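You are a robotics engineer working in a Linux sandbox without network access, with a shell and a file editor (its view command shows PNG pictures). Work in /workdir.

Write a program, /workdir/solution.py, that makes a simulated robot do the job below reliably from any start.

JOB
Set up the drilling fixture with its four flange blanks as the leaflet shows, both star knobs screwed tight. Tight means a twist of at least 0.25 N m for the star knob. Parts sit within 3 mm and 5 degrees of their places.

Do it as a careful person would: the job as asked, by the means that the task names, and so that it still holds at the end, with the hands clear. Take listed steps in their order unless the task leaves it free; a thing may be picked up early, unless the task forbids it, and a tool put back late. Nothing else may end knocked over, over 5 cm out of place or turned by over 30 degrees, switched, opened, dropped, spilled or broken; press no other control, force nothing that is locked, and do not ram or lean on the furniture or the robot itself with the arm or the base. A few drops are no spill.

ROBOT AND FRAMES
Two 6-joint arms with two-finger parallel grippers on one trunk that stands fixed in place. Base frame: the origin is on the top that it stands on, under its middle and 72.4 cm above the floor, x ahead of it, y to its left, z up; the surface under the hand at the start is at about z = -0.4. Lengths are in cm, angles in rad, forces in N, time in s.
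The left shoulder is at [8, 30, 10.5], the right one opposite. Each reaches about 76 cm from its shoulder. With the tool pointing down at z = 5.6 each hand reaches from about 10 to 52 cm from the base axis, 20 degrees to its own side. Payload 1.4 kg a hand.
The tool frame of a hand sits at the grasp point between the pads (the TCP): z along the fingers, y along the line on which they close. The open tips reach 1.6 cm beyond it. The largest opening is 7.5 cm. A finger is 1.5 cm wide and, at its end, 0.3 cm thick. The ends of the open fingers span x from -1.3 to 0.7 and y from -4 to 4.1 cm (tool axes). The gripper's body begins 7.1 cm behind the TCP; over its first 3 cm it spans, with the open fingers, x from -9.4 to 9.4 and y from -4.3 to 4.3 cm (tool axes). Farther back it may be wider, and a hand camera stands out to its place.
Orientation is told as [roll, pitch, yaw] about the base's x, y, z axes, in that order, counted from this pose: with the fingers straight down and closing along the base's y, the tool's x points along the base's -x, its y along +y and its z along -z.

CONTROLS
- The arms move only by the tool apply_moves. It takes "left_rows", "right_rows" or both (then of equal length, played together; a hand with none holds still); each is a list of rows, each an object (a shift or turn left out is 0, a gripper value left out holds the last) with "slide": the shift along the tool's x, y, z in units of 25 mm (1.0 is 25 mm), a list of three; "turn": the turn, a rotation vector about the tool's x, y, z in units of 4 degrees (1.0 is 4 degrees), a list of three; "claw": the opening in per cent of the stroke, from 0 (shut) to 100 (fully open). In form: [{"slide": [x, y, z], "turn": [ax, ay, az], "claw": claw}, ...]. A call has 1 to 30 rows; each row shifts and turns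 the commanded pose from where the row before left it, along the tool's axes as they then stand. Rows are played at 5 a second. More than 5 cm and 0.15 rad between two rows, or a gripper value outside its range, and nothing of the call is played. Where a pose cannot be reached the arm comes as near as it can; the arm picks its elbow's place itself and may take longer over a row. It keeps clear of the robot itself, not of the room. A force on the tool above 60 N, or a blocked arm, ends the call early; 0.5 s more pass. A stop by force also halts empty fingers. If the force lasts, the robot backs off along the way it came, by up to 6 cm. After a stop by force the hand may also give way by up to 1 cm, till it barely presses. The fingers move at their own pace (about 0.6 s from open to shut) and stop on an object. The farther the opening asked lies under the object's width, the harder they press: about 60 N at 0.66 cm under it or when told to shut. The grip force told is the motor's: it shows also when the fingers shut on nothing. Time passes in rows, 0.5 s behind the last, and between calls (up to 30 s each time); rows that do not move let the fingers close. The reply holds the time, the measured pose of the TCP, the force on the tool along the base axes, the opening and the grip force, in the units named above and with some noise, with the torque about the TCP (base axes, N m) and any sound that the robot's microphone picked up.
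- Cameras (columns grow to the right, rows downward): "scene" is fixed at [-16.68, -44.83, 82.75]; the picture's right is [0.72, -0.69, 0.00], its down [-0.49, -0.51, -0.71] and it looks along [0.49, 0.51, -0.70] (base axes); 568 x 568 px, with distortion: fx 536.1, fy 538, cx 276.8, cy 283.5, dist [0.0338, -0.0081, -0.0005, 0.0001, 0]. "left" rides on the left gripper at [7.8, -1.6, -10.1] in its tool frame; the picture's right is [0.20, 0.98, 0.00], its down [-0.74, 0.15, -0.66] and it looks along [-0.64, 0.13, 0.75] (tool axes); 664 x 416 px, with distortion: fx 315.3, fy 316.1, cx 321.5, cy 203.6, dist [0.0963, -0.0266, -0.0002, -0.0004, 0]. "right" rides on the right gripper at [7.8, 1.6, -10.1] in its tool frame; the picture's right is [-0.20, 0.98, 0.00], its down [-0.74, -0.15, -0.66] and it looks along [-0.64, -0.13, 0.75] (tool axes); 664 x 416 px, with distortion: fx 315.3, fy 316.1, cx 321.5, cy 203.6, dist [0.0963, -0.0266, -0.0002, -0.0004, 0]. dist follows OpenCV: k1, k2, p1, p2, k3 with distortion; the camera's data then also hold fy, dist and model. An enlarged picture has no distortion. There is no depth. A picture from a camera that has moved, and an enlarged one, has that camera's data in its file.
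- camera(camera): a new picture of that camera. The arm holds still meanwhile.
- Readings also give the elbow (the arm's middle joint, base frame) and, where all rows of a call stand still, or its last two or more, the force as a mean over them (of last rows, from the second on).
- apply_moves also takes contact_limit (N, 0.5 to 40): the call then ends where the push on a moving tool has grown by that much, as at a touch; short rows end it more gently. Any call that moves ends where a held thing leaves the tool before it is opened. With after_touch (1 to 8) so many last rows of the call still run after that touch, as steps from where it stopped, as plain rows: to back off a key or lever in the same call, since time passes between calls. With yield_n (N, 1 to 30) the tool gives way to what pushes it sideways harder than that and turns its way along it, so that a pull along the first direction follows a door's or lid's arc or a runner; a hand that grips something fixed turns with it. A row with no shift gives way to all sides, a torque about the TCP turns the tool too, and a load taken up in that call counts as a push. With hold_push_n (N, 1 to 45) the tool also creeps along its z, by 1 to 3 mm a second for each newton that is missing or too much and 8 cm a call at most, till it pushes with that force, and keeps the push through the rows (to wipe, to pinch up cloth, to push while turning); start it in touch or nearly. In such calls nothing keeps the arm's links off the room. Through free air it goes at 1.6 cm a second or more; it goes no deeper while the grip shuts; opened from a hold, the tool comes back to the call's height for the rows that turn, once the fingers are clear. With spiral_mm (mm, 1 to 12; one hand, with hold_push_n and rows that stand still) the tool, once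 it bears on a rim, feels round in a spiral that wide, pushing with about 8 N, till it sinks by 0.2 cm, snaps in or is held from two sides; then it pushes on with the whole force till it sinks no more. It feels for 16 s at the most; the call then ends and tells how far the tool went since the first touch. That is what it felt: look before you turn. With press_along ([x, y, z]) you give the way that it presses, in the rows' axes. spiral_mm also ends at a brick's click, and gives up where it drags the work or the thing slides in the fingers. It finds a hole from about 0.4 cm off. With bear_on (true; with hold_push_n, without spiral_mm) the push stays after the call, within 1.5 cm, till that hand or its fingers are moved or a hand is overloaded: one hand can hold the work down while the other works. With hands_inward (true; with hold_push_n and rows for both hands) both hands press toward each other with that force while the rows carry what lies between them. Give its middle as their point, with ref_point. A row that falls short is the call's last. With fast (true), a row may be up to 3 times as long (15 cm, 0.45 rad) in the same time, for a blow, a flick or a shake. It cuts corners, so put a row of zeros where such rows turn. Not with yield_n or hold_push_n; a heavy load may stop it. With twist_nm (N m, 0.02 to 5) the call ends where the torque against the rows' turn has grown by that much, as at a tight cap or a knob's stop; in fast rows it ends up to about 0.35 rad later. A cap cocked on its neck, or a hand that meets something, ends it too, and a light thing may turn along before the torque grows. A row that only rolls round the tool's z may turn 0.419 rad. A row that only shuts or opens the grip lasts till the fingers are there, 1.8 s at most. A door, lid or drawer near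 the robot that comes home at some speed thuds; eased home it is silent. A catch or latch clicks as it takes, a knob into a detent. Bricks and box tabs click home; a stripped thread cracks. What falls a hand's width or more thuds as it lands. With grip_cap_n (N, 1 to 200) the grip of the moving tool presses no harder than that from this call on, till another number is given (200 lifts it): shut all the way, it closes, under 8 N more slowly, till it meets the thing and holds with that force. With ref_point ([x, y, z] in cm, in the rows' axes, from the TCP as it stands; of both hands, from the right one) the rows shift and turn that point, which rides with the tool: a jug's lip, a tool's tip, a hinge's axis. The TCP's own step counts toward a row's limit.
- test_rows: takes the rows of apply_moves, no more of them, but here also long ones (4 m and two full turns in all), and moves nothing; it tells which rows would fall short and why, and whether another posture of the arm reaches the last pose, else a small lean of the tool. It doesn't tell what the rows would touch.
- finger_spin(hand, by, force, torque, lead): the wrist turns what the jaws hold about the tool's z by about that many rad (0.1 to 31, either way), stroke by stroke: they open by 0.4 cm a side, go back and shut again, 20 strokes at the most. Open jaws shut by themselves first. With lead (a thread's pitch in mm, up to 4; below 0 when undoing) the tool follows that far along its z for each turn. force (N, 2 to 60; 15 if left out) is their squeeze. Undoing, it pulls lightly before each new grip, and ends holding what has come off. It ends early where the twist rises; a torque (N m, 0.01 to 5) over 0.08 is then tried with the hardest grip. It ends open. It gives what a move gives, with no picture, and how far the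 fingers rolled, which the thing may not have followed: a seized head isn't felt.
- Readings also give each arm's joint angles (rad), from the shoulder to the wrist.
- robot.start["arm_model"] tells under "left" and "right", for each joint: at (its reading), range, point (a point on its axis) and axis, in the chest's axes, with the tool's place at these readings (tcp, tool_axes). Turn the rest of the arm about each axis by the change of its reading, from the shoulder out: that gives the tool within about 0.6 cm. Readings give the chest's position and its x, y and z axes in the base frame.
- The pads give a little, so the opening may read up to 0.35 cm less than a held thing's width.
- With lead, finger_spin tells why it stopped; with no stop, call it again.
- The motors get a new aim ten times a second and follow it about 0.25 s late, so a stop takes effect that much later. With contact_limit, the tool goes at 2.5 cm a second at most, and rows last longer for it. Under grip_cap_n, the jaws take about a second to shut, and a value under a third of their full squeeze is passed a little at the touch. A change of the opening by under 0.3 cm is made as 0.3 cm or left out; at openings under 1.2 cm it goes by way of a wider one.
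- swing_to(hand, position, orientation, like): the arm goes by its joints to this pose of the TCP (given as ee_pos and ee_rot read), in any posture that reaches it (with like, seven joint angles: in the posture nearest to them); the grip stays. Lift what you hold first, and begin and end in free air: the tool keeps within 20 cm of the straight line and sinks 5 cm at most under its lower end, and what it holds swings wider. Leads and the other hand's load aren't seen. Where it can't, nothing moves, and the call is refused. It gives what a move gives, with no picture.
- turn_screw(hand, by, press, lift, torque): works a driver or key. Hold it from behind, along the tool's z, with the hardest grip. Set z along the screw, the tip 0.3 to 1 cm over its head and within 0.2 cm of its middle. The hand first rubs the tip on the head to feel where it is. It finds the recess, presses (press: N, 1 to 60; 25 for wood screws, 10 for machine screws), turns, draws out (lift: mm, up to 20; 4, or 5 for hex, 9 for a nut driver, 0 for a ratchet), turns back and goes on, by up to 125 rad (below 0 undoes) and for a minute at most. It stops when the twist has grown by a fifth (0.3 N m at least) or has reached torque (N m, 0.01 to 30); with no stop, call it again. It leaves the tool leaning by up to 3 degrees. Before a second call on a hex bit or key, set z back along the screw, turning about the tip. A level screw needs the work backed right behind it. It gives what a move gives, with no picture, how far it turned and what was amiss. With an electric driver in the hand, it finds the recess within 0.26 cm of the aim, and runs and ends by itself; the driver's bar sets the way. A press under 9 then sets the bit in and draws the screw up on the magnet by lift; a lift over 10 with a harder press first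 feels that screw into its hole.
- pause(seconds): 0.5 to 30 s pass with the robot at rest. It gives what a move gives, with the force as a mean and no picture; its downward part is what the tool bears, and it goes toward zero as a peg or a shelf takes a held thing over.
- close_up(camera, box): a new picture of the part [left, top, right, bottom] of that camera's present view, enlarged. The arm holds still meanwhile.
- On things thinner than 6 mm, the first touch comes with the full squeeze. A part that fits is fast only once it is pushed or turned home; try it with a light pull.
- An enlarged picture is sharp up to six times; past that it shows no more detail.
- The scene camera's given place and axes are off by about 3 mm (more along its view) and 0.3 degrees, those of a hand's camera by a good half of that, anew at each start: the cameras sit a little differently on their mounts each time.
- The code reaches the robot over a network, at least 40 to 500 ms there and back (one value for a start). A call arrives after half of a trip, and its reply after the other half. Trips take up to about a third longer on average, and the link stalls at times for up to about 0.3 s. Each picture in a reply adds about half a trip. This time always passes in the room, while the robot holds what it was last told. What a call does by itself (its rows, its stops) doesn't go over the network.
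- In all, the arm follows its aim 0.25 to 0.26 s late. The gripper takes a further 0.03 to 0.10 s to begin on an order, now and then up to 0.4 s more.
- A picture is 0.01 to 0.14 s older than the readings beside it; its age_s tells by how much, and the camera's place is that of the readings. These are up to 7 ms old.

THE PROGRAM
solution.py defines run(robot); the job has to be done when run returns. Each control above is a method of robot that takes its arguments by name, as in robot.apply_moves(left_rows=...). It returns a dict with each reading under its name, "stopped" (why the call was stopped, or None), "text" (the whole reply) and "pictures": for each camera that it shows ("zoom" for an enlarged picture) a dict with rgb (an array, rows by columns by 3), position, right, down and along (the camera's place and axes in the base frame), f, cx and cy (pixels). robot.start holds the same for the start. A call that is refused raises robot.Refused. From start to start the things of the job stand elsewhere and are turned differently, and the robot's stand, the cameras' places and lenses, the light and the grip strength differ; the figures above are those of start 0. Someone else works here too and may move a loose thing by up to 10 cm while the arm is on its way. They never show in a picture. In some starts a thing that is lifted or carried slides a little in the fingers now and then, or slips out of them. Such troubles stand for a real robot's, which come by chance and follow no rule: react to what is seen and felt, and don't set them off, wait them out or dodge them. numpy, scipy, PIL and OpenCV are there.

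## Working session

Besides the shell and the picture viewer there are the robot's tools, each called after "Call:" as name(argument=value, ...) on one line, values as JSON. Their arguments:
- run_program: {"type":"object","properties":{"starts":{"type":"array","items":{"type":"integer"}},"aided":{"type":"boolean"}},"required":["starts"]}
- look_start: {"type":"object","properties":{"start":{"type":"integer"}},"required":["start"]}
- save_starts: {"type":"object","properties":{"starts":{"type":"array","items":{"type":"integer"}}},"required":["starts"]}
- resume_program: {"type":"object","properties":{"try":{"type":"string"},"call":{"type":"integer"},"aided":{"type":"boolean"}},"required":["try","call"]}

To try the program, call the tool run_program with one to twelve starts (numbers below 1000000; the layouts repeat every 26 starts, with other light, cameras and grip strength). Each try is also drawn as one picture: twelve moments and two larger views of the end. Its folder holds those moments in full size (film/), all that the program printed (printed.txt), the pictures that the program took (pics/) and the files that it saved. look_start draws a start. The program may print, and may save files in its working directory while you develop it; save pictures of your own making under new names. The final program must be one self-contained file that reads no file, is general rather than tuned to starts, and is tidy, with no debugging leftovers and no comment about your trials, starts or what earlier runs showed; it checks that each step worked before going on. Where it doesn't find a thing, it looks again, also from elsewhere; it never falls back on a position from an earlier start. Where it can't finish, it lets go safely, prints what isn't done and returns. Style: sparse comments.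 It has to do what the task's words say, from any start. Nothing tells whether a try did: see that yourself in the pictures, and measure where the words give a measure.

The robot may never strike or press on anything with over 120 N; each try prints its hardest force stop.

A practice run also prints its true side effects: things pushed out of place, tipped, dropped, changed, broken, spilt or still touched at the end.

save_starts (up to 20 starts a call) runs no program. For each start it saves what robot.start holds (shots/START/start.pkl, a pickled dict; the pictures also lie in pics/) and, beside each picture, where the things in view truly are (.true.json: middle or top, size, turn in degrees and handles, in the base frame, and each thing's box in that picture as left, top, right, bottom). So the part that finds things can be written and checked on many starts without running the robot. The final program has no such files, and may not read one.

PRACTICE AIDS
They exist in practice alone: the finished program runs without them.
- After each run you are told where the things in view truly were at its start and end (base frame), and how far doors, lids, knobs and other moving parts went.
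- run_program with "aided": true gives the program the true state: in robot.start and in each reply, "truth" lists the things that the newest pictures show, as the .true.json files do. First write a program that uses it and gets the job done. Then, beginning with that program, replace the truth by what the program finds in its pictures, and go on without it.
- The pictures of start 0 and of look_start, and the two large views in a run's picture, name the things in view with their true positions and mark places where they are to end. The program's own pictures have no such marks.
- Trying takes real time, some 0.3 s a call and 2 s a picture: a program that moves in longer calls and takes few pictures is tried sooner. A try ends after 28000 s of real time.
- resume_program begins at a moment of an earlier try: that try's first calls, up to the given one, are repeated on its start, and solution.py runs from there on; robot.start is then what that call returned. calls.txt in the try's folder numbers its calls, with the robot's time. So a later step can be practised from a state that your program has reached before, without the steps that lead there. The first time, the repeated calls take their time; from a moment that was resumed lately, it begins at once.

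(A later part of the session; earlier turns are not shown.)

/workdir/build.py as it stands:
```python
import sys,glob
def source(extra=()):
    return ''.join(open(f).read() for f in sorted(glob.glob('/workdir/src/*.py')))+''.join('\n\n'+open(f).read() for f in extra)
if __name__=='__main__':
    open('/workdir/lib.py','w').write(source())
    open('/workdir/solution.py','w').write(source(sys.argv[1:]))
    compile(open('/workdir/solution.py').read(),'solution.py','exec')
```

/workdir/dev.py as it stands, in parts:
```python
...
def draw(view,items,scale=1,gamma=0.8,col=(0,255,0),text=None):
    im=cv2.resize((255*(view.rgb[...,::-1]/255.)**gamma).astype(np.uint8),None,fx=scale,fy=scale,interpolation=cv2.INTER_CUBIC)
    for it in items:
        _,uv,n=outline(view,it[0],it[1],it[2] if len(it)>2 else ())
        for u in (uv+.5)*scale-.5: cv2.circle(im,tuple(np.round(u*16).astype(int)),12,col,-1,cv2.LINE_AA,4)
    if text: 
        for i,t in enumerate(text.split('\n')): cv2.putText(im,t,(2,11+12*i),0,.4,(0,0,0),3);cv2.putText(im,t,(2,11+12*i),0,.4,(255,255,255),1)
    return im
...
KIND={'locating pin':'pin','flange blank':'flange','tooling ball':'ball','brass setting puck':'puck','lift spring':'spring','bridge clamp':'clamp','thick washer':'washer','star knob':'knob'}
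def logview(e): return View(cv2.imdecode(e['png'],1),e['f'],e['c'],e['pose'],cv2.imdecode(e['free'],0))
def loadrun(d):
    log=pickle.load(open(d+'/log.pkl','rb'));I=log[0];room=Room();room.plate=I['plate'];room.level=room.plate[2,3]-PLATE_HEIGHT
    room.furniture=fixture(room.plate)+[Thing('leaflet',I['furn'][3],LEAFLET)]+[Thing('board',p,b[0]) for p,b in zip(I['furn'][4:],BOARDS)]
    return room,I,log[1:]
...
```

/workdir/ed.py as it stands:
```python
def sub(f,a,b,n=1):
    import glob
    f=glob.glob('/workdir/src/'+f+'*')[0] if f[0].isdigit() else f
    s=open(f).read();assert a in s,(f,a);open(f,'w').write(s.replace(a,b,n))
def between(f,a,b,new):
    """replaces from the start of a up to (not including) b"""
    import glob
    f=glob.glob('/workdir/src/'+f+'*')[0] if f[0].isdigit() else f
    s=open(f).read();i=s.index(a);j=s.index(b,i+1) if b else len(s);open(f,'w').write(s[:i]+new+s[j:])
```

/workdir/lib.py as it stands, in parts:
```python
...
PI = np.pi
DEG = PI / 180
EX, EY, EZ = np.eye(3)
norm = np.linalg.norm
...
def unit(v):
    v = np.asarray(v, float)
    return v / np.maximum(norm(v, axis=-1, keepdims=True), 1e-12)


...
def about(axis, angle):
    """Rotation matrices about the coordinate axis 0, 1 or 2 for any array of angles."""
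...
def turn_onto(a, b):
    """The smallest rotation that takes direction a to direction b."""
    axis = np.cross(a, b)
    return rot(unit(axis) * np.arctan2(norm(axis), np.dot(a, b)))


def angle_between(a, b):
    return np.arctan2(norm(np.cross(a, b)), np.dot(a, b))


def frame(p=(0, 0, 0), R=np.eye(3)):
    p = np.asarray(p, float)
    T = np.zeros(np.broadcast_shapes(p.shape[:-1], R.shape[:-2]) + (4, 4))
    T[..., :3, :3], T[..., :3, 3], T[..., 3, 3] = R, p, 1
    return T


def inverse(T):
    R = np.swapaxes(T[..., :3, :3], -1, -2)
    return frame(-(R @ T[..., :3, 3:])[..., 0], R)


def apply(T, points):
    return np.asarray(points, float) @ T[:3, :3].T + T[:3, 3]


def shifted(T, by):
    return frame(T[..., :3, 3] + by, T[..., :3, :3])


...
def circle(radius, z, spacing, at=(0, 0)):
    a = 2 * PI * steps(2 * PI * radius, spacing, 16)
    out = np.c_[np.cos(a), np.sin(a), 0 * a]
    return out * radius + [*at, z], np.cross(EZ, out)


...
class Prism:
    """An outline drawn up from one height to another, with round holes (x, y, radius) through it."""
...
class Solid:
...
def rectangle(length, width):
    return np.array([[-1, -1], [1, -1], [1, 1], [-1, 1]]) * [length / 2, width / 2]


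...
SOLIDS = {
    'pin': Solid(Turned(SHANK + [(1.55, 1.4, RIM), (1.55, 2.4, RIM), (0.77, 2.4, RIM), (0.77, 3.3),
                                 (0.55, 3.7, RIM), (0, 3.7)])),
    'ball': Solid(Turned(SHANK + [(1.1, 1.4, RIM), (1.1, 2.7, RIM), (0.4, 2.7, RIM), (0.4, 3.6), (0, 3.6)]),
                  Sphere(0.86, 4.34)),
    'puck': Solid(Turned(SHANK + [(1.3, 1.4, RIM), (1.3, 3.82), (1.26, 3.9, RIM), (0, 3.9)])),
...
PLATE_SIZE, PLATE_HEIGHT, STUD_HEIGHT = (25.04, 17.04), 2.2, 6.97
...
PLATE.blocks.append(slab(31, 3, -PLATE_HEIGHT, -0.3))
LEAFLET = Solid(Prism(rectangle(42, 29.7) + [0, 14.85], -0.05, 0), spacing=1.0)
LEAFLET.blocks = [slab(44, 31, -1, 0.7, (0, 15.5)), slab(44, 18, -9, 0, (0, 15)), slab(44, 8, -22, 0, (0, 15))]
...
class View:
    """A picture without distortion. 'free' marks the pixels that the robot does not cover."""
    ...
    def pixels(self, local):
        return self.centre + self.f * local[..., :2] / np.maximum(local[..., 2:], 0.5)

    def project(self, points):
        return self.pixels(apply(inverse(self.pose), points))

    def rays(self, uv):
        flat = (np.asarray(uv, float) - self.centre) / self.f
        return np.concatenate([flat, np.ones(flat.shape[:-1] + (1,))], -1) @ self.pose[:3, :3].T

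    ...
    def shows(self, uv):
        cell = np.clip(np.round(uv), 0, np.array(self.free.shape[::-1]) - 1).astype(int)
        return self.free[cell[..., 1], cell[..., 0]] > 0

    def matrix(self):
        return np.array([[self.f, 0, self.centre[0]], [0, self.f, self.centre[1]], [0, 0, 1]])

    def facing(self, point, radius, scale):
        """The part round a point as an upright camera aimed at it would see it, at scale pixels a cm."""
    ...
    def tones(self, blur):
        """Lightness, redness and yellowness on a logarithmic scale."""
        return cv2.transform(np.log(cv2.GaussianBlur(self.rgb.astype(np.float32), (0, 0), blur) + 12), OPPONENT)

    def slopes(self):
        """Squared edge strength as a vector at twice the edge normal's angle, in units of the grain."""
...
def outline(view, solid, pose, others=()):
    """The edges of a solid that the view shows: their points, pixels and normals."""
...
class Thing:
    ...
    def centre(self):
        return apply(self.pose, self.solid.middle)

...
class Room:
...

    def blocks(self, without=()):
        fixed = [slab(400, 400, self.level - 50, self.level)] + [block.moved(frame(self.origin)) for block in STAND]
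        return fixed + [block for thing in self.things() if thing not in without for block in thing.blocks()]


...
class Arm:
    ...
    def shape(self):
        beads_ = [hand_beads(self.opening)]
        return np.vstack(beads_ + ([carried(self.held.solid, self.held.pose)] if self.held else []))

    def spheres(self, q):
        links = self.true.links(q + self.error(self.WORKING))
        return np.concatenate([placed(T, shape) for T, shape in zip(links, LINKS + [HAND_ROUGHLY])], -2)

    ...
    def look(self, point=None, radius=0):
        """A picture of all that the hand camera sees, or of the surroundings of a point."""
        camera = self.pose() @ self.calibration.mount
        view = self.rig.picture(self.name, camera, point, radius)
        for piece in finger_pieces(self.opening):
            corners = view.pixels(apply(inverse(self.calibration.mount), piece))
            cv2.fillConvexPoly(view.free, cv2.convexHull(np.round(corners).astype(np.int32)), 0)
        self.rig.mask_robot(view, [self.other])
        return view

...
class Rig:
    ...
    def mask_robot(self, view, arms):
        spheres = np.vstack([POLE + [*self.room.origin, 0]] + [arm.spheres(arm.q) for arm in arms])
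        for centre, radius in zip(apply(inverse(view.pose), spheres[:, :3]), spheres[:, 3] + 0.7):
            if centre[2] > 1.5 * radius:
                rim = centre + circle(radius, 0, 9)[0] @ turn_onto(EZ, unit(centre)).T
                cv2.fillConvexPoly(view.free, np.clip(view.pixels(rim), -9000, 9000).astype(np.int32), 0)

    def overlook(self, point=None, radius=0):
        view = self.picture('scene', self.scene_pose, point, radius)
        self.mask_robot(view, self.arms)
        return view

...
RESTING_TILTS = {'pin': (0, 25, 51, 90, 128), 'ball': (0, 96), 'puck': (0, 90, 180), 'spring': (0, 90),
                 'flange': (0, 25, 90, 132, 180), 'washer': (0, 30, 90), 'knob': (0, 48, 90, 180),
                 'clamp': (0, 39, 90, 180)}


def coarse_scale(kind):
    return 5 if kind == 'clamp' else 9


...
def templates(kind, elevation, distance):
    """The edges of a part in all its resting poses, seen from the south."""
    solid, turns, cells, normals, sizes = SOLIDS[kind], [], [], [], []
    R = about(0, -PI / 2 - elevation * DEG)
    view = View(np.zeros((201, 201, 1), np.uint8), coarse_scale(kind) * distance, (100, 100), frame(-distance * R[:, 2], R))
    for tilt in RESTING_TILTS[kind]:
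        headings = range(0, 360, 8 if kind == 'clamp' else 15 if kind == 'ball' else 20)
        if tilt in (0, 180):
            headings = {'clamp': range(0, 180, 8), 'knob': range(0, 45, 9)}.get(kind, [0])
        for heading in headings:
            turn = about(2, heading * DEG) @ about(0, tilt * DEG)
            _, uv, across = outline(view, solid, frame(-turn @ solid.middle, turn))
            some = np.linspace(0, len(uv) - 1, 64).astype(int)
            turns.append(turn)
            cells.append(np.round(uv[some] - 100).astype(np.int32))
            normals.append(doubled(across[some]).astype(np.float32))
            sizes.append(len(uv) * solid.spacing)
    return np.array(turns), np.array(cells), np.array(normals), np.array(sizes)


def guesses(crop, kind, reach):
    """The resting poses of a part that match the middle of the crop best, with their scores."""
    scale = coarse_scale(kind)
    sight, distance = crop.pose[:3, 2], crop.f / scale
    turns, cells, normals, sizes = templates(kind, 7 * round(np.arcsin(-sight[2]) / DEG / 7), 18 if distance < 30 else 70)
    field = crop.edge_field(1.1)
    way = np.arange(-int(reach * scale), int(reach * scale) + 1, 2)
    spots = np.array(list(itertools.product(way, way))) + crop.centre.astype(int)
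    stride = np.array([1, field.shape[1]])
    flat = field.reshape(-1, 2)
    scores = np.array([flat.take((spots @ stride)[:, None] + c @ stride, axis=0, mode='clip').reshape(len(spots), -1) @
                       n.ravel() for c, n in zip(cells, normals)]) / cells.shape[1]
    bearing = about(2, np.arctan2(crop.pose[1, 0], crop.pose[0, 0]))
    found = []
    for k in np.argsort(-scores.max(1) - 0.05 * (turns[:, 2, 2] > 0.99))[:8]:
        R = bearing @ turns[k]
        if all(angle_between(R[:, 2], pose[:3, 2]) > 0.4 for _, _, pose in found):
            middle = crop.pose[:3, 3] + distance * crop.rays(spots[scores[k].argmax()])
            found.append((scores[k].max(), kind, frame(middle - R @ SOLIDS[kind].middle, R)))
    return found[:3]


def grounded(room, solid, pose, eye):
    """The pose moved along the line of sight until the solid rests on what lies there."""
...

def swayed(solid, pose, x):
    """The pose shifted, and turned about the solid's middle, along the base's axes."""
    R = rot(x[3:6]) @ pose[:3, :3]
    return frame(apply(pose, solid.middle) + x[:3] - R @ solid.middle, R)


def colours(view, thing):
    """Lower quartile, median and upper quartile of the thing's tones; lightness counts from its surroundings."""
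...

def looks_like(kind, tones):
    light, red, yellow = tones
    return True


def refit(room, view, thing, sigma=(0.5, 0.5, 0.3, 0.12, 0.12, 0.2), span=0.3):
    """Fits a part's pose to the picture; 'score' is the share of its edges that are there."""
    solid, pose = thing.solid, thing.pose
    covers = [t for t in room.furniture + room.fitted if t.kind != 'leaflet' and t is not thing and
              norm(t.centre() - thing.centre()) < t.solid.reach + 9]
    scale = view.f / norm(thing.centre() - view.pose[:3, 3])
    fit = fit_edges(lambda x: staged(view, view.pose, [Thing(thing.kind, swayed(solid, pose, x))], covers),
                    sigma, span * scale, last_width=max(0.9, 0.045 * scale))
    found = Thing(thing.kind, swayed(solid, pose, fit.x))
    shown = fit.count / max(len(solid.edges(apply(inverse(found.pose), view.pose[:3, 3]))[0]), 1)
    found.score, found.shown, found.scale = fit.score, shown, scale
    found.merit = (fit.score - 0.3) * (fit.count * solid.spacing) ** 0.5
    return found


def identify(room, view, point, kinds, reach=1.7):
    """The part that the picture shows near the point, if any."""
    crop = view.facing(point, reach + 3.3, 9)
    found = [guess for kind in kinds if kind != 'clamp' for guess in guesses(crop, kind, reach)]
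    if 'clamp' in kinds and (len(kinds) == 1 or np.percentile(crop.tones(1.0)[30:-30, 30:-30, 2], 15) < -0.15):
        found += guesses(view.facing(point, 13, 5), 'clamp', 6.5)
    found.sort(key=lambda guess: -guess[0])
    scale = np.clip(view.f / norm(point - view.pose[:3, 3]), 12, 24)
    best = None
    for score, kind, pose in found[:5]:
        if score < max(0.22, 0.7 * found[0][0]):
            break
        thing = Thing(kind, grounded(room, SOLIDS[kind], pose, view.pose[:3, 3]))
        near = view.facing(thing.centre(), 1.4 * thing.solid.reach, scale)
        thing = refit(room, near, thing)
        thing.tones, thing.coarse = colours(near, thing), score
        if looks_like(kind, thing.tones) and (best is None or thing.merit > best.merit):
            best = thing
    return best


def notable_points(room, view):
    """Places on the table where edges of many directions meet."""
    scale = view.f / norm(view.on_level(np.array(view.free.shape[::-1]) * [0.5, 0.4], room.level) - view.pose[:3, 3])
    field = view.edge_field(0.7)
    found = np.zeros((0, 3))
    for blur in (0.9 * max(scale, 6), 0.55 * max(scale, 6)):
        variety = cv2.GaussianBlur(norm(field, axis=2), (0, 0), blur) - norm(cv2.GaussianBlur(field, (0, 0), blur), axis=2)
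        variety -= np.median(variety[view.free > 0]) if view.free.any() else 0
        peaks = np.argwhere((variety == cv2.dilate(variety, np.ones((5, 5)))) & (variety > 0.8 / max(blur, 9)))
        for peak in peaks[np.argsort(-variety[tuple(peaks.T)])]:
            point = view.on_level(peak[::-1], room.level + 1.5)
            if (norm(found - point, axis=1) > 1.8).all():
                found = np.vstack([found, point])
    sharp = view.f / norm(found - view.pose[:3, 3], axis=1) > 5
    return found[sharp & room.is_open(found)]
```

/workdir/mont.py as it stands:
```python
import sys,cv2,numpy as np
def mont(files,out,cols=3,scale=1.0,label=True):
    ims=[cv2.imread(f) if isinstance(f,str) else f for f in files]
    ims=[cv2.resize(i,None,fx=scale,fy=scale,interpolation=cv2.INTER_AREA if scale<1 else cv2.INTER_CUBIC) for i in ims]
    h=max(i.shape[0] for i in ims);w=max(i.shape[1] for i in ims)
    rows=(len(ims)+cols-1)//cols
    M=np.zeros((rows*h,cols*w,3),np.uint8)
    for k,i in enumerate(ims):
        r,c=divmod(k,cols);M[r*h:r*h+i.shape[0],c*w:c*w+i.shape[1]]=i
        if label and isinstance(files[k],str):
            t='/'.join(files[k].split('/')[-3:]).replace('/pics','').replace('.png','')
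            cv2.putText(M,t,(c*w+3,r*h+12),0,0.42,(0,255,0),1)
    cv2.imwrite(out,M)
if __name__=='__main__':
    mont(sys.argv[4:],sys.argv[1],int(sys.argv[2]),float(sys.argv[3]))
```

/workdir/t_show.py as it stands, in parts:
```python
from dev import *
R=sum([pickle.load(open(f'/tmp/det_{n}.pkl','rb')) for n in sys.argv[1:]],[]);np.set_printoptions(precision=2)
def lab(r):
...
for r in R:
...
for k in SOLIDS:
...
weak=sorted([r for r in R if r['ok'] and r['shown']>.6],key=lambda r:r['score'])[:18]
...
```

View /tmp/a.png

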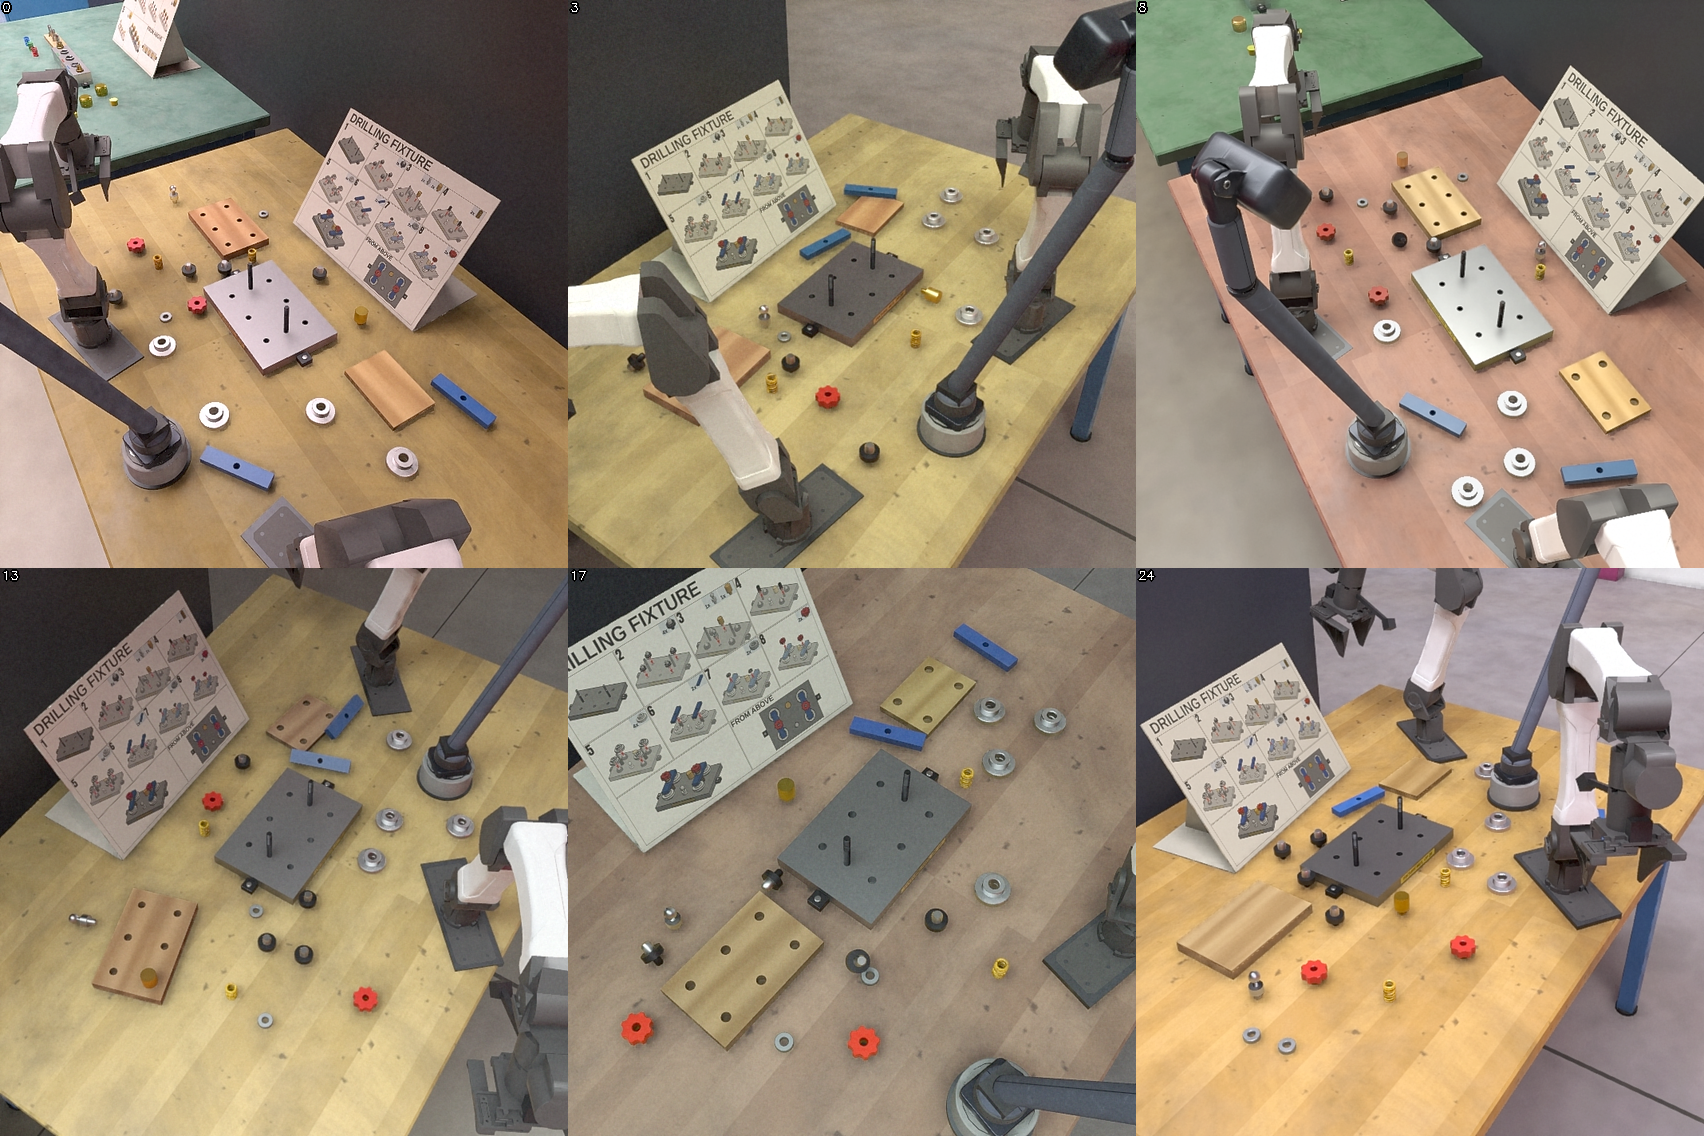

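```bash
cd /workdir && cat > /tmp/p.py <<'E'
import sys;sys.path.insert(0,'/workdir')
from ed import *
sub('70',"""                 'clamp': (0, 39, 90, 180)}
""","""                 'clamp': (0, 39, 90)}
""")
sub('70',"""    for k in np.argsort(-scores.max(1) - 0.05 * (turns[:, 2, 2] > 0.99))[:8]:
        R = bearing @ turns[k]
        if all(angle_between(R[:, 2], pose[:3, 2]) > 0.4 for _, _, pose in found):
            middle = crop.pose[:3, 3] + distance * crop.rays(spots[scores[k].argmax()])
            found.append((scores[k].max(), kind, frame(middle - R @ SOLIDS[kind].middle, R)))
    return found[:3]
""","""    merits = (scores.max(1) - 0.12 + 0.05 * (turns[:, 2, 2] > 0.99)) * sizes ** 0.5
    for k in np.argsort(-merits)[:12]:
        R = bearing @ turns[k]
        if scores[k].max() > 0.2 and all(angle_between(R[:, 2], pose[:3, 2]) > 0.4 for _, _, pose in found):
            middle = crop.pose[:3, 3] + distance * crop.rays(spots[scores[k].argmax()])
            found.append((merits[k], kind, frame(middle - R @ SOLIDS[kind].middle, R)))
    return found[:5 if kind == 'pin' else 3]
""")
between('70',"def looks_like","def refit",'''def looks_like(kind, tones):
    light, red, yellow = tones
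    grey = -0.25 < yellow[0] < 0.27 and -0.17 < red[0] < 0.24
    return {'pin': grey and light[0] < -0.12, 'puck': yellow[2] > 0.5 and 0.1 < red[2] < 0.7,
            'spring': yellow[0] > 0.6 and red[1] < 0.6, 'knob': red[0] > 0.27 and red[1] > 0.75 * yellow[1],
            'clamp': yellow[1] < -0.14 and red[0] < -0.05}.get(kind, grey and light[1] > -0.7)


''')
between('70',"def identify","def notable_points",'''def identify(room, view, point, kinds, reach=1.7):
    """The part that the picture shows near the point, if any."""
    crop = view.facing(point, reach + 3.3, 9)
    found = [(*guess, crop) for kind in kinds if kind != 'clamp' for guess in guesses(crop, kind, reach)]
    if 'clamp' in kinds and (len(kinds) == 1 or np.percentile(crop.tones(1.0)[30:-30, 30:-30, 2], 15) < -0.12):
        crop = view.facing(point, 13, 5)
        found += [(*guess, crop) for guess in guesses(crop, 'clamp', 6.5)]
    found = sorted((guess for guess in found if looks_like(guess[1], colours(guess[3], Thing(*guess[1:3])))),
                   key=lambda guess: -guess[0])
    scale = np.clip(view.f / norm(point - view.pose[:3, 3]), 12, 24)
    best = None
    for merit, kind, pose, _ in found[:8]:
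        if merit < 0.55 * found[0][0]:
            break
        thing = Thing(kind, grounded(room, SOLIDS[kind], pose, view.pose[:3, 3]))
        near = view.facing(thing.centre(), 1.4 * thing.solid.reach, scale)
        thing = refit(room, near, thing)
        thing.tones, thing.coarse = colours(near, thing), merit
        if looks_like(kind, thing.tones) and (best is None or thing.merit > best.merit):
            best = thing
    return best


''')
E
python /tmp/p.py && python build.py && python t_det.py zoom close && python t_show.py zoom
```

```text
3 32 9s [('pin', 'zoom'), ('washer', 'zoom'), ('knob', 'zoom')]
8 32 5s [('pin', 'zoom')]
13 32 6s []
14 34 6s []
19 34 5s []
24 34 5s [('flange', 'zoom'), ('clamp', 'zoom')]
pin 73 score [0.3  0.69 0.8 ] coarse [0.82 1.16] 
    [-1.49 -1.29 -1.21 -0.08 -0.06 -0.03 -0.13 -0.1  -0.03] 
    [-0.19 -0.06  0.02  0.14  0.22  0.28  0.14  0.32  0.54]
ball 16 score [0.65 0.67 0.76] coarse [0.66 0.99] 
    [-0.68 -0.47 -0.38 -0.05 -0.    0.08 -0.04  0.03  0.24] 
    [-0.15 -0.04  0.12  0.17  0.27  0.29  0.14  0.48  0.64]
puck 20 score [0.82 0.83 0.88] coarse [1.04 1.4 ] 
    [-1.04 -0.91 -0.74 -0.03 -0.03  0.25 -0.04 -0.03  0.6 ] 
    [-0.42  0.55  0.55  0.38  0.47  0.53  1.31  2.07  2.35]
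spring 39 score [0.68 0.72 0.81] coarse [1.59 2.17] 
    [-1.38 -1.07 -0.61  0.11  0.13  0.14  0.85  1.06  1.16] 
    [-0.33 -0.1   0.04  0.45  0.5   0.54  1.26  1.68  1.93]
flange 78 score [0.63 0.66 0.74] coarse [2.06 2.98] 
    [-0.54 -0.37 -0.05 -0.06 -0.05 -0.05 -0.08 -0.06 -0.03] 
    [0.72 0.81 0.82 0.18 0.21 0.26 0.13 0.21 0.49]
washer 38 score [0.51 0.59 0.76] coarse [1.57 1.79] 
    [-0.65 -0.47 -0.15 -0.09 -0.08 -0.05 -0.09 -0.09 -0.06] 
    [0.54 0.73 0.77 0.11 0.12 0.26 0.11 0.16 0.49]
knob 12 score [0.76 0.78 0.83] coarse [1.58 1.98] 
    [-1.19 -1.02 -0.6   0.35  0.38  0.4   0.21  0.22  0.27] 
    [-0.07  0.2   0.21  1.2   1.31  1.36  0.89  0.95  0.99]
clamp 37 score [0.55 0.79 0.95] coarse [2.21 2.59] 
    [-0.89 -0.7  -0.49 -0.6  -0.51 -0.48 -0.83 -0.78 -0.67] 
    [ 0.02  0.08  0.15 -0.11 -0.08  0.12 -0.24 -0.22  0.1 ]
```

View /tmp/a.png

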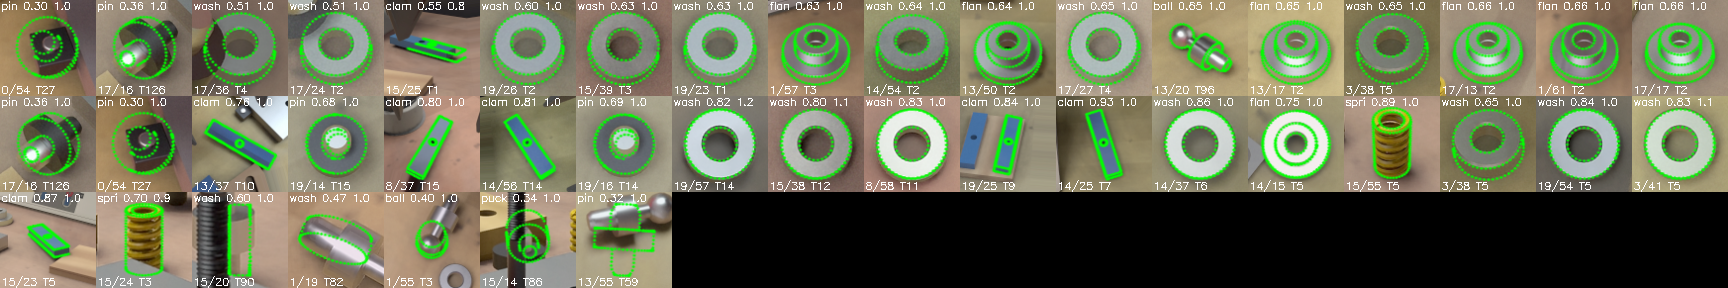

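```bash
cd /workdir && cat > /tmp/p.py <<'E'
import sys;sys.path.insert(0,'/workdir')
from ed import *
sub('70',"range(0, 360, 8 if kind == 'clamp' else 15 if kind == 'ball' else 20)","range(0, 360, {'clamp': 6, 'ball': 8, 'pin': 10}.get(kind, 15))")
sub('70',"{'clamp': range(0, 180, 8),","{'clamp': range(0, 180, 6),")
E
python /tmp/p.py && python build.py && python t_det.py zoom close && python t_show.py zoom >/dev/null
```

```text
3 32 10s [('pin', 'zoom'), ('washer', 'zoom'), ('knob', 'zoom')]
8 32 6s [('pin', 'zoom')]
13 32 6s []
14 34 6s []
0 32 10s []
1 34 6s []
15 34 6s [('pin', 'zoom')]
17 32 5s []
19 34 5s []
24 34 5s [('flange', 'zoom'), ('clamp', 'zoom')]
```

View /tmp/a.png

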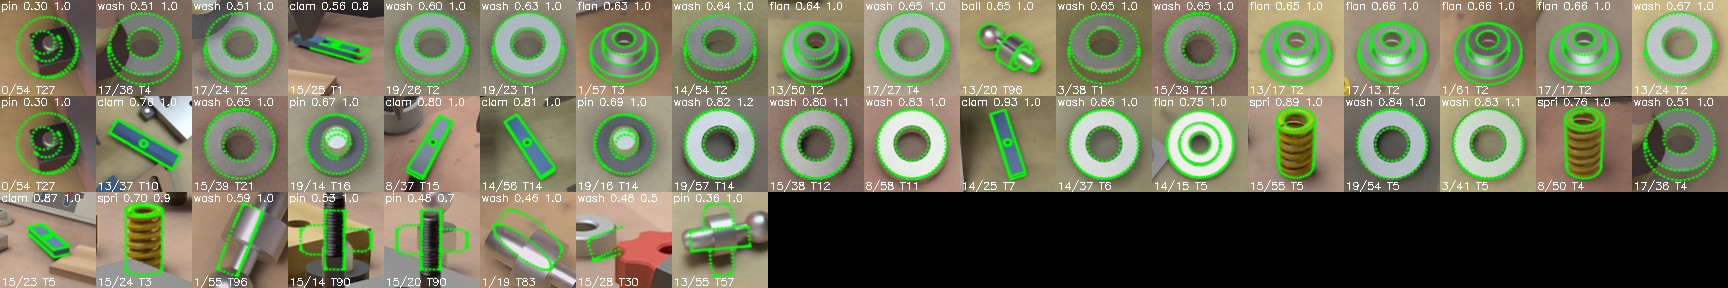

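```bash
cd /workdir && cat > t_a.py <<'E'
from dev import *
ims=[]
for s,i in [(1,19),(1,55),(13,55),(15,23),(15,24),(15,14),(15,20)]:
    room,I,log=loadrun(f'runs/011_start{s}');e=log[i];v=logview(e);p=np.array(e['t']['centre']);k=KIND[e['t']['name']]
    print(s,i,k,p,e['t']['tilt'],room.level)
    crop=v.facing(p,5,9) if k!='clamp' else v.facing(p,13,5)
    G=guesses(crop,k,1.7)
    ims.append(draw(v.facing(p,5,20),[],1,.7))
    for g in (G+G+G)[:2]:
        t=Thing(k,grounded(room,SOLIDS[k],g[2],v.pose[:3,3]));near=v.facing(t.centre(),5,20);f=refit(room,near,t)
        print('   ',round(g[0],2),colours(crop,Thing(*g[1:])).ravel(),round(f.score,2),f.centre())
        ims.append(draw(near,[(f.solid,f.pose)],1,.7))
mont(ims,'/tmp/a.png',9,1)
E
python t_a.py
```

```text
1 19 ball [ 21.1 -10.5   0.7] 96 -0.04108209370422555
1 55 ball [ 21.1 -10.5   0.7] 96 -0.04108209370422555
    1.02 [-0.584 -0.411 -0.204  0.104  0.186  0.237  0.043  0.228  0.354] 0.39 [ 19.1   -11.063   2.397]
    0.54 [-0.493 -0.35  -0.059  0.069  0.132  0.189 -0.021  0.071  0.254] 0.6 [ 20.645 -10.686   1.162]
13 55 ball [71.6 21.   0.8] 96 0.3401550308476482
    0.68 [-1.145 -0.66  -0.415  0.094  0.157  0.214  0.24   0.336  0.429] 0.25 [70.877 20.882  1.335]
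    0.66 [-0.703 -0.129  0.013  0.074  0.083  0.151  0.103  0.297  0.333] 0.31 [72.067 20.389  2.724]
15 23 clamp [ 46.2 -37.5   1. ] 4 -1.0040543121438248
    3.17 [-0.793 -0.347 -0.255 -0.368 -0.226 -0.052 -0.472 -0.337 -0.126] 0.87 [ 48.078 -36.49   -0.092]
    2.68 [-0.871 -0.579 -0.212 -0.07   0.131  0.197 -0.154  0.081  0.249] 0.58 [ 44.737 -37.948   0.251]
15 24 spring [48.5 -3.5  1.3] 0 -1.0040543121438248
    1.54 [-1.081 -0.897 -0.678  0.251  0.288  0.327  1.116  1.323  1.454] 0.52 [51.03  -1.114 -0.059]
    1.48 [-1.066 -0.83  -0.341  0.216  0.27   0.316  0.856  1.276  1.437] 0.69 [44.627 -7.859  2.589]
15 14 pin [42.  -4.7  1.6] 0 -1.0040543121438248
    1.79 [-1.339 -0.871 -0.28   0.061  0.146  0.241  0.053  0.334  0.594] 0.55 [46.923  0.812  0.458]
    1.51 [-1.329 -0.902 -0.333  0.064  0.146  0.26   0.057  0.33   0.707] 0.49 [46.246  0.223  0.44 ]
15 20 ball [ 47.6 -14.    2.4] 0 -1.0040543121438248
    1.09 [-0.929 -0.134  0.     0.01   0.152  0.199  0.004  0.201  0.266] 0.29 [ 43.862 -16.666   2.265]
    0.91 [-0.744 -0.058  0.06   0.081  0.201  0.209  0.069  0.259  0.275] 0.37 [ 51.031 -11.365   0.09 ]
```

View /tmp/a.png

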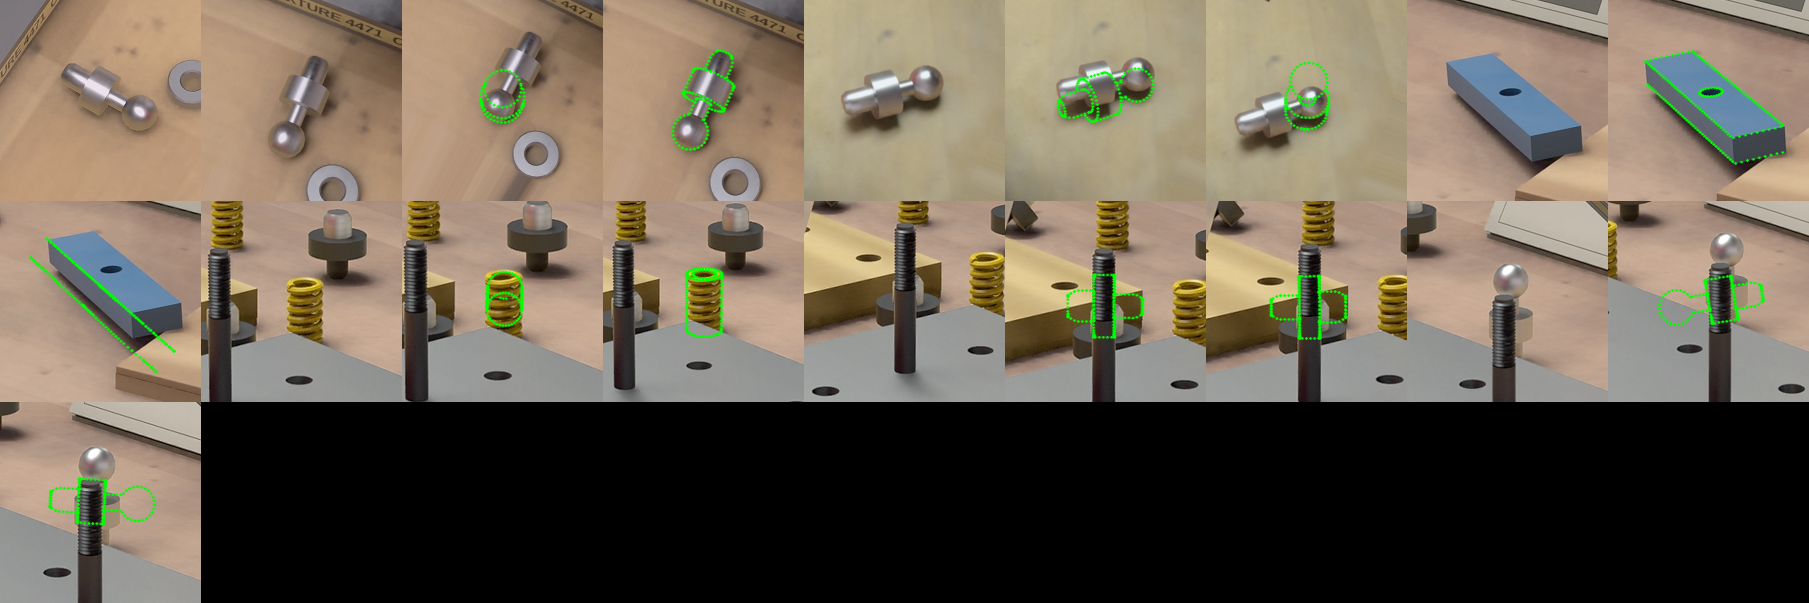

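```bash
cd /workdir && cat > /tmp/p.py <<'E'
import sys;sys.path.insert(0,'/workdir')
from ed import *
between('70',"def coarse_scale","def swayed",'''DIRECTIONS = 12


def coarse_scale(kind):
    return 5 if kind == 'clamp' else 9


@functools.lru_cache(None)
def templates(kind, elevation, distance):
    """A part's edges in all its resting poses, seen from the south: column, row and direction of each point."""
    solid, turns, cells, sizes = SOLIDS[kind], [], [], []
    R = about(0, -PI / 2 - elevation * DEG)
    view = View(np.zeros((201, 201, 1), np.uint8), coarse_scale(kind) * distance, (100, 100), frame(-distance * R[:, 2], R))
    for tilt in RESTING_TILTS[kind]:
        headings = range(0, 360, {'clamp': 6, 'ball': 8, 'pin': 10}.get(kind, 15))
        if tilt in (0, 180):
            headings = {'clamp': range(0, 180, 6), 'knob': range(0, 45, 9)}.get(kind, [0])
        for heading in headings:
            turn = about(2, heading * DEG) @ about(0, tilt * DEG)
            _, uv, across = outline(view, solid, frame(-turn @ solid.middle, turn))
            direction = np.round(np.arctan2(across[:, 1], across[:, 0]) / PI * DIRECTIONS) % DIRECTIONS
            turns.append(turn)
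            cells.append(np.c_[np.round(uv - 100), direction][np.linspace(0, len(uv) - 1, 64).astype(int)])
            sizes.append(len(uv) * solid.spacing)
    return np.array(turns), np.array(cells, np.int32), np.array(sizes)


def edge_layers(crop):
    """At half the crop's size: how clearly an edge of each direction passes each pixel."""
    strength = norm(crop.slopes(), axis=2)
    clear = strength / (1 + 0.5 * strength + 0.5 * cv2.dilate(strength, np.ones((3, 3), np.uint8)))
    a = 2 * PI * np.arange(DIRECTIONS) / DIRECTIONS
    layers = np.maximum(crop.slopes() @ np.float32([np.cos(a), np.sin(a)]) / (strength[..., None] + 1e-6), 0) ** 2
    layers = cv2.dilate(layers * clear[..., None], np.ones((3, 3), np.uint8))
    layers = cv2.GaussianBlur(layers, (0, 0), 1.3)[::2, ::2]
    return layers - 0.5 * cv2.GaussianBlur(layers, (0, 0), 4)


def guesses(crop, layers, kind, reach):
    """The resting poses of a part that match the middle of the crop best, with their merits."""
    scale = coarse_scale(kind)
    sight, distance = crop.pose[:3, 2], crop.f / scale / 2
    turns, cells, sizes = templates(kind, 7 * round(np.arcsin(-sight[2]) / DEG / 7), 18 if distance < 30 else 70)
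    way = np.arange(-int(reach * scale), int(reach * scale) + 1)
    spots = np.array([(u, v) for u in way for v in way[u % 2::2]]) + crop.centre.astype(int) // 2
    stride = np.array([DIRECTIONS, DIRECTIONS * layers.shape[1], 1], np.int32)
    scores = np.array([layers.take((spots @ stride[:2])[:, None] + c @ stride, mode='clip').mean(1) for c in cells])
    merits = (scores.max(1) - 0.12 + 0.04 * (turns[:, 2, 2] > 0.99)) * sizes ** 0.5
    bearing = about(2, np.arctan2(crop.pose[1, 0], crop.pose[0, 0]))
    found = []
    for k in np.argsort(-merits)[:16]:
        R = bearing @ turns[k]
        if scores[k].max() > 0.2 and all(angle_between(R[:, 2], pose[:3, 2]) > 0.4 for _, _, pose in found):
            middle = crop.pose[:3, 3] + distance * crop.rays(2 * spots[scores[k].argmax()])
            found.append((merits[k], kind, frame(middle - R @ SOLIDS[kind].middle, R)))
    return found[:5 if kind == 'pin' else 3]


def grounded(room, solid, pose, eye):
    """The poses along the line of sight in which the solid rests on the table, a board or the plate."""
    middle = apply(pose, solid.middle)
    ray = (middle - eye) / (middle - eye)[2]
    lowest = apply(pose, solid.hull)[:, 2].min()
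    tops = [thing.blocks()[0] for thing in room.furniture if thing.kind in ('plate', 'board')]

    def depth(top, level):
        return top.distance(np.r_[(middle + ray * (level - lowest))[:2], top.pose[2, 3]])

    levels = [top.pose[2, 3] + top.half[2] for top in tops]
    levels = [level for top, level in zip(tops, levels) if depth(top, level) < -0.2]
    if not levels or all(depth(top, room.level) > 0 for top in tops):
        levels.append(room.level)
    return [shifted(pose, ray * (level - lowest)) for level in levels]


''')
between('70',"def identify","def notable_points",'''def identify(room, view, point, kinds, reach=1.7):
    """The part that the picture shows near the point, if any."""
    crop = view.facing(point, reach + 3.3, 18)
    layers = edge_layers(crop)
    found = [(*guess, crop) for kind in kinds if kind != 'clamp' for guess in guesses(crop, layers, kind, reach)]
    if 'clamp' in kinds and (len(kinds) == 1 or np.percentile(crop.tones(1.0)[60:-60, 60:-60, 2], 15) < -0.12):
        crop = view.facing(point, 13, 10)
        found += [(*guess, crop) for guess in guesses(crop, edge_layers(crop), 'clamp', 6.5)]
    found = sorted((guess for guess in found if looks_like(guess[1], colours(guess[3], Thing(*guess[1:3])))),
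                   key=lambda guess: -guess[0])
    scale = np.clip(view.f / norm(point - view.pose[:3, 3]), 12, 24)
    best = None
    for merit, kind, guess, _ in found[:8]:
        if merit < 0.55 * found[0][0]:
            break
        for pose in grounded(room, SOLIDS[kind], guess, view.pose[:3, 3]):
            near = view.facing(Thing(kind, pose).centre(), 1.4 * SOLIDS[kind].reach, scale)
            thing = refit(room, near, Thing(kind, pose))
            thing.tones, thing.coarse = colours(near, thing), merit
            if looks_like(kind, thing.tones) and (best is None or thing.merit > best.merit):
                best = thing
    return best


''')
sub('40',"    def matrix(self):",'''    def hide(self, points):
        """Marks what the points span in the picture as covered."""
        local = apply(inverse(self.pose), points)
        if local[:, 2].min() > 0.5:
            corners = np.clip(np.round(self.pixels(local)), -9000, 9000).astype(np.int32)
            cv2.fillConvexPoly(self.free, cv2.convexHull(corners), 0)

    def matrix(self):''')
sub('60',"""            corners = view.pixels(apply(inverse(self.calibration.mount), piece))
            cv2.fillConvexPoly(view.free, cv2.convexHull(np.round(corners).astype(np.int32)), 0)
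""","""            view.hide(apply(self.pose(), piece))
""")
between('60',"        for centre, radius in zip(apply(inverse(view.pose)","    def overlook","""        for centre, radius in zip(spheres[:, :3], spheres[:, 3] + 0.7):
            view.hide(centre + circle(radius, 0, 9)[0] @ turn_onto(EZ, unit(centre - view.pose[:3, 3])).T)

""")
sub('50',"    def blocks(self, without=()):",'''    def bare(self, view):
        """A copy of the view without the leaflet, the lugs and what stands on the plate."""
        view = View(view.rgb, view.f, view.centre, view.pose, view.free.copy())
        for thing in self.furniture + self.fitted:
            if thing.kind not in ('plate', 'board'):
                view.hide(apply(thing.pose, thing.solid.hull + 0.15 * np.sign(thing.solid.hull - thing.solid.middle)))
        for side in (-1, 1):
            view.hide(apply(self.plate, LUG * [side, 1, 1]))
        return view

    def blocks(self, without=()):''')
sub('35',"LEAFLET = Solid","LUG = np.array(list(itertools.product((12.5, 15.1), (-1.3, 1.3), (-PLATE_HEIGHT, -1.1))))\nLEAFLET = Solid")
sub('/workdir/t_det.py',"v=logview(e)","v=room.bare(logview(e))")
E
python /tmp/p.py && python build.py && python t_det.py zoom close && python t_show.py zoom >/dev/null
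cat > t_a.py <<'E'
from dev import *
ims=[]
for s in [0,8,17]:
    room,I,log=loadrun(f'runs/011_start{s}')
    for e in [e for e in log if e['tag']=='cal']:
        v=logview(e)
        for side in(-1,1):
            p=apply(room.plate,[14*side,0,-1.5])
            if v.shows(v.project(p+circle(3,0,9)[0])).all() and norm(p-v.pose[:3,3])<30 and len(ims)<8:
                n=v.facing(p,3.5,30);ims.append(draw(n,[(Solid(Prism(rectangle(2.6,2.6)+[13.8*side,0],-2.2,-1.1)),room.plate)],1,.6))
mont(ims,'/tmp/b.png',8,1)
E
python t_a.py
```

```text
3 32 11s [('pin', 'zoom'), ('washer', 'zoom'), ('knob', 'zoom')]
8 32 7s [('pin', 'zoom')]
13 32 7s []
14 34 7s []
0 32 11s [('pin', 'close')]
1 34 7s []
15 34 7s [('pin', 'zoom'), ('knob', 'zoom')]
17 32 6s []
19 34 6s []
24 34 6s [('flange', 'zoom'), ('clamp', 'zoom')]
```

View /tmp/a.png

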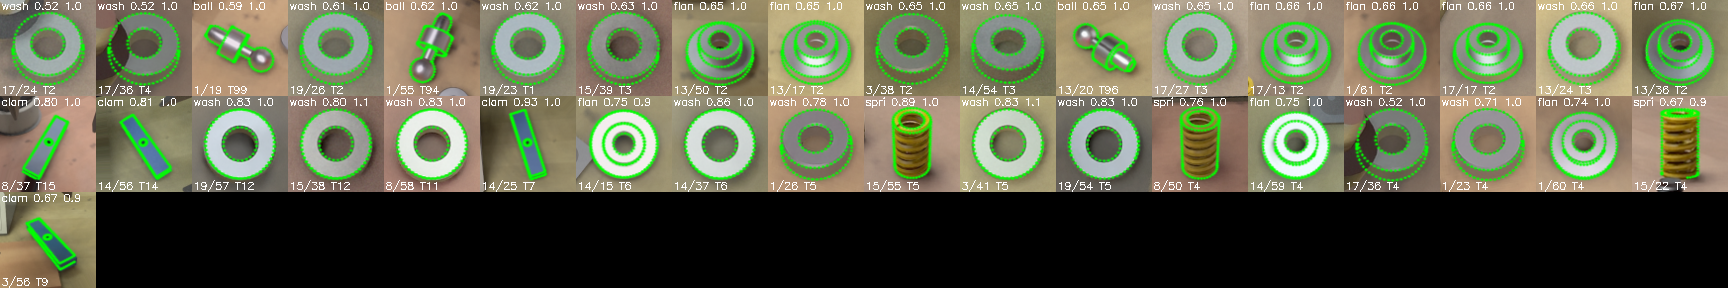

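View /tmp/b.png

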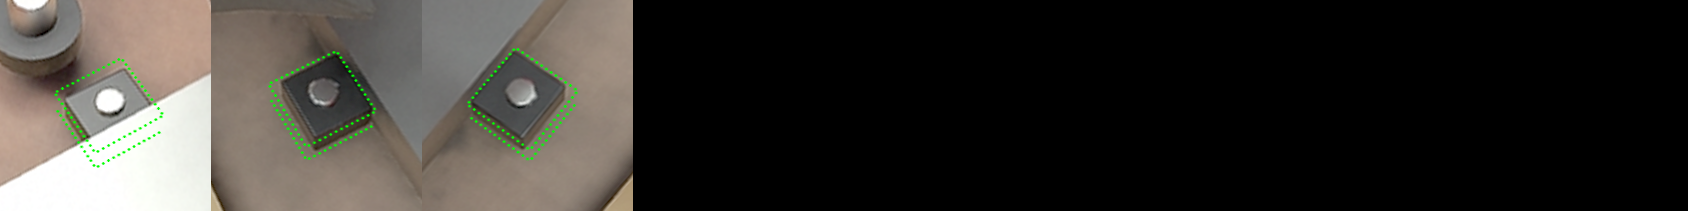

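```bash
cd /workdir && python t_det.py tile && python t_show.py tile >/dev/null; cp /tmp/a.png /tmp/b.png; python t_det.py survey cal && python t_show.py survey >/dev/null
```

```text
3 147 18s [('clamp', 'tile'), ('clamp', 'tile'), ('clamp', 'tile')]
8 222 21s []
13 210 17s []
14 340 26s []
0 207 24s [('pin', 'tile'), ('pin', 'tile')]
1 254 24s [('clamp', 'tile')]
15 195 22s [('clamp', 'tile')]
17 143 12s []
19 215 15s []
24 213 15s [('clamp', 'tile')]
0 710 54s [('pin', 'cal')]
1 672 51s [('washer', 'cal')]
15 582 50s [('clamp', 'cal'), ('clamp', 'cal')]
17 732 60s [('clamp', 'cal'), ('clamp', 'cal')]
3 517 42s [('clamp', 'cal'), ('clamp', 'cal')]
8 664 47s []
13 682 52s []
14 587 44s []
19 708 57s []
24 647 60s []
```

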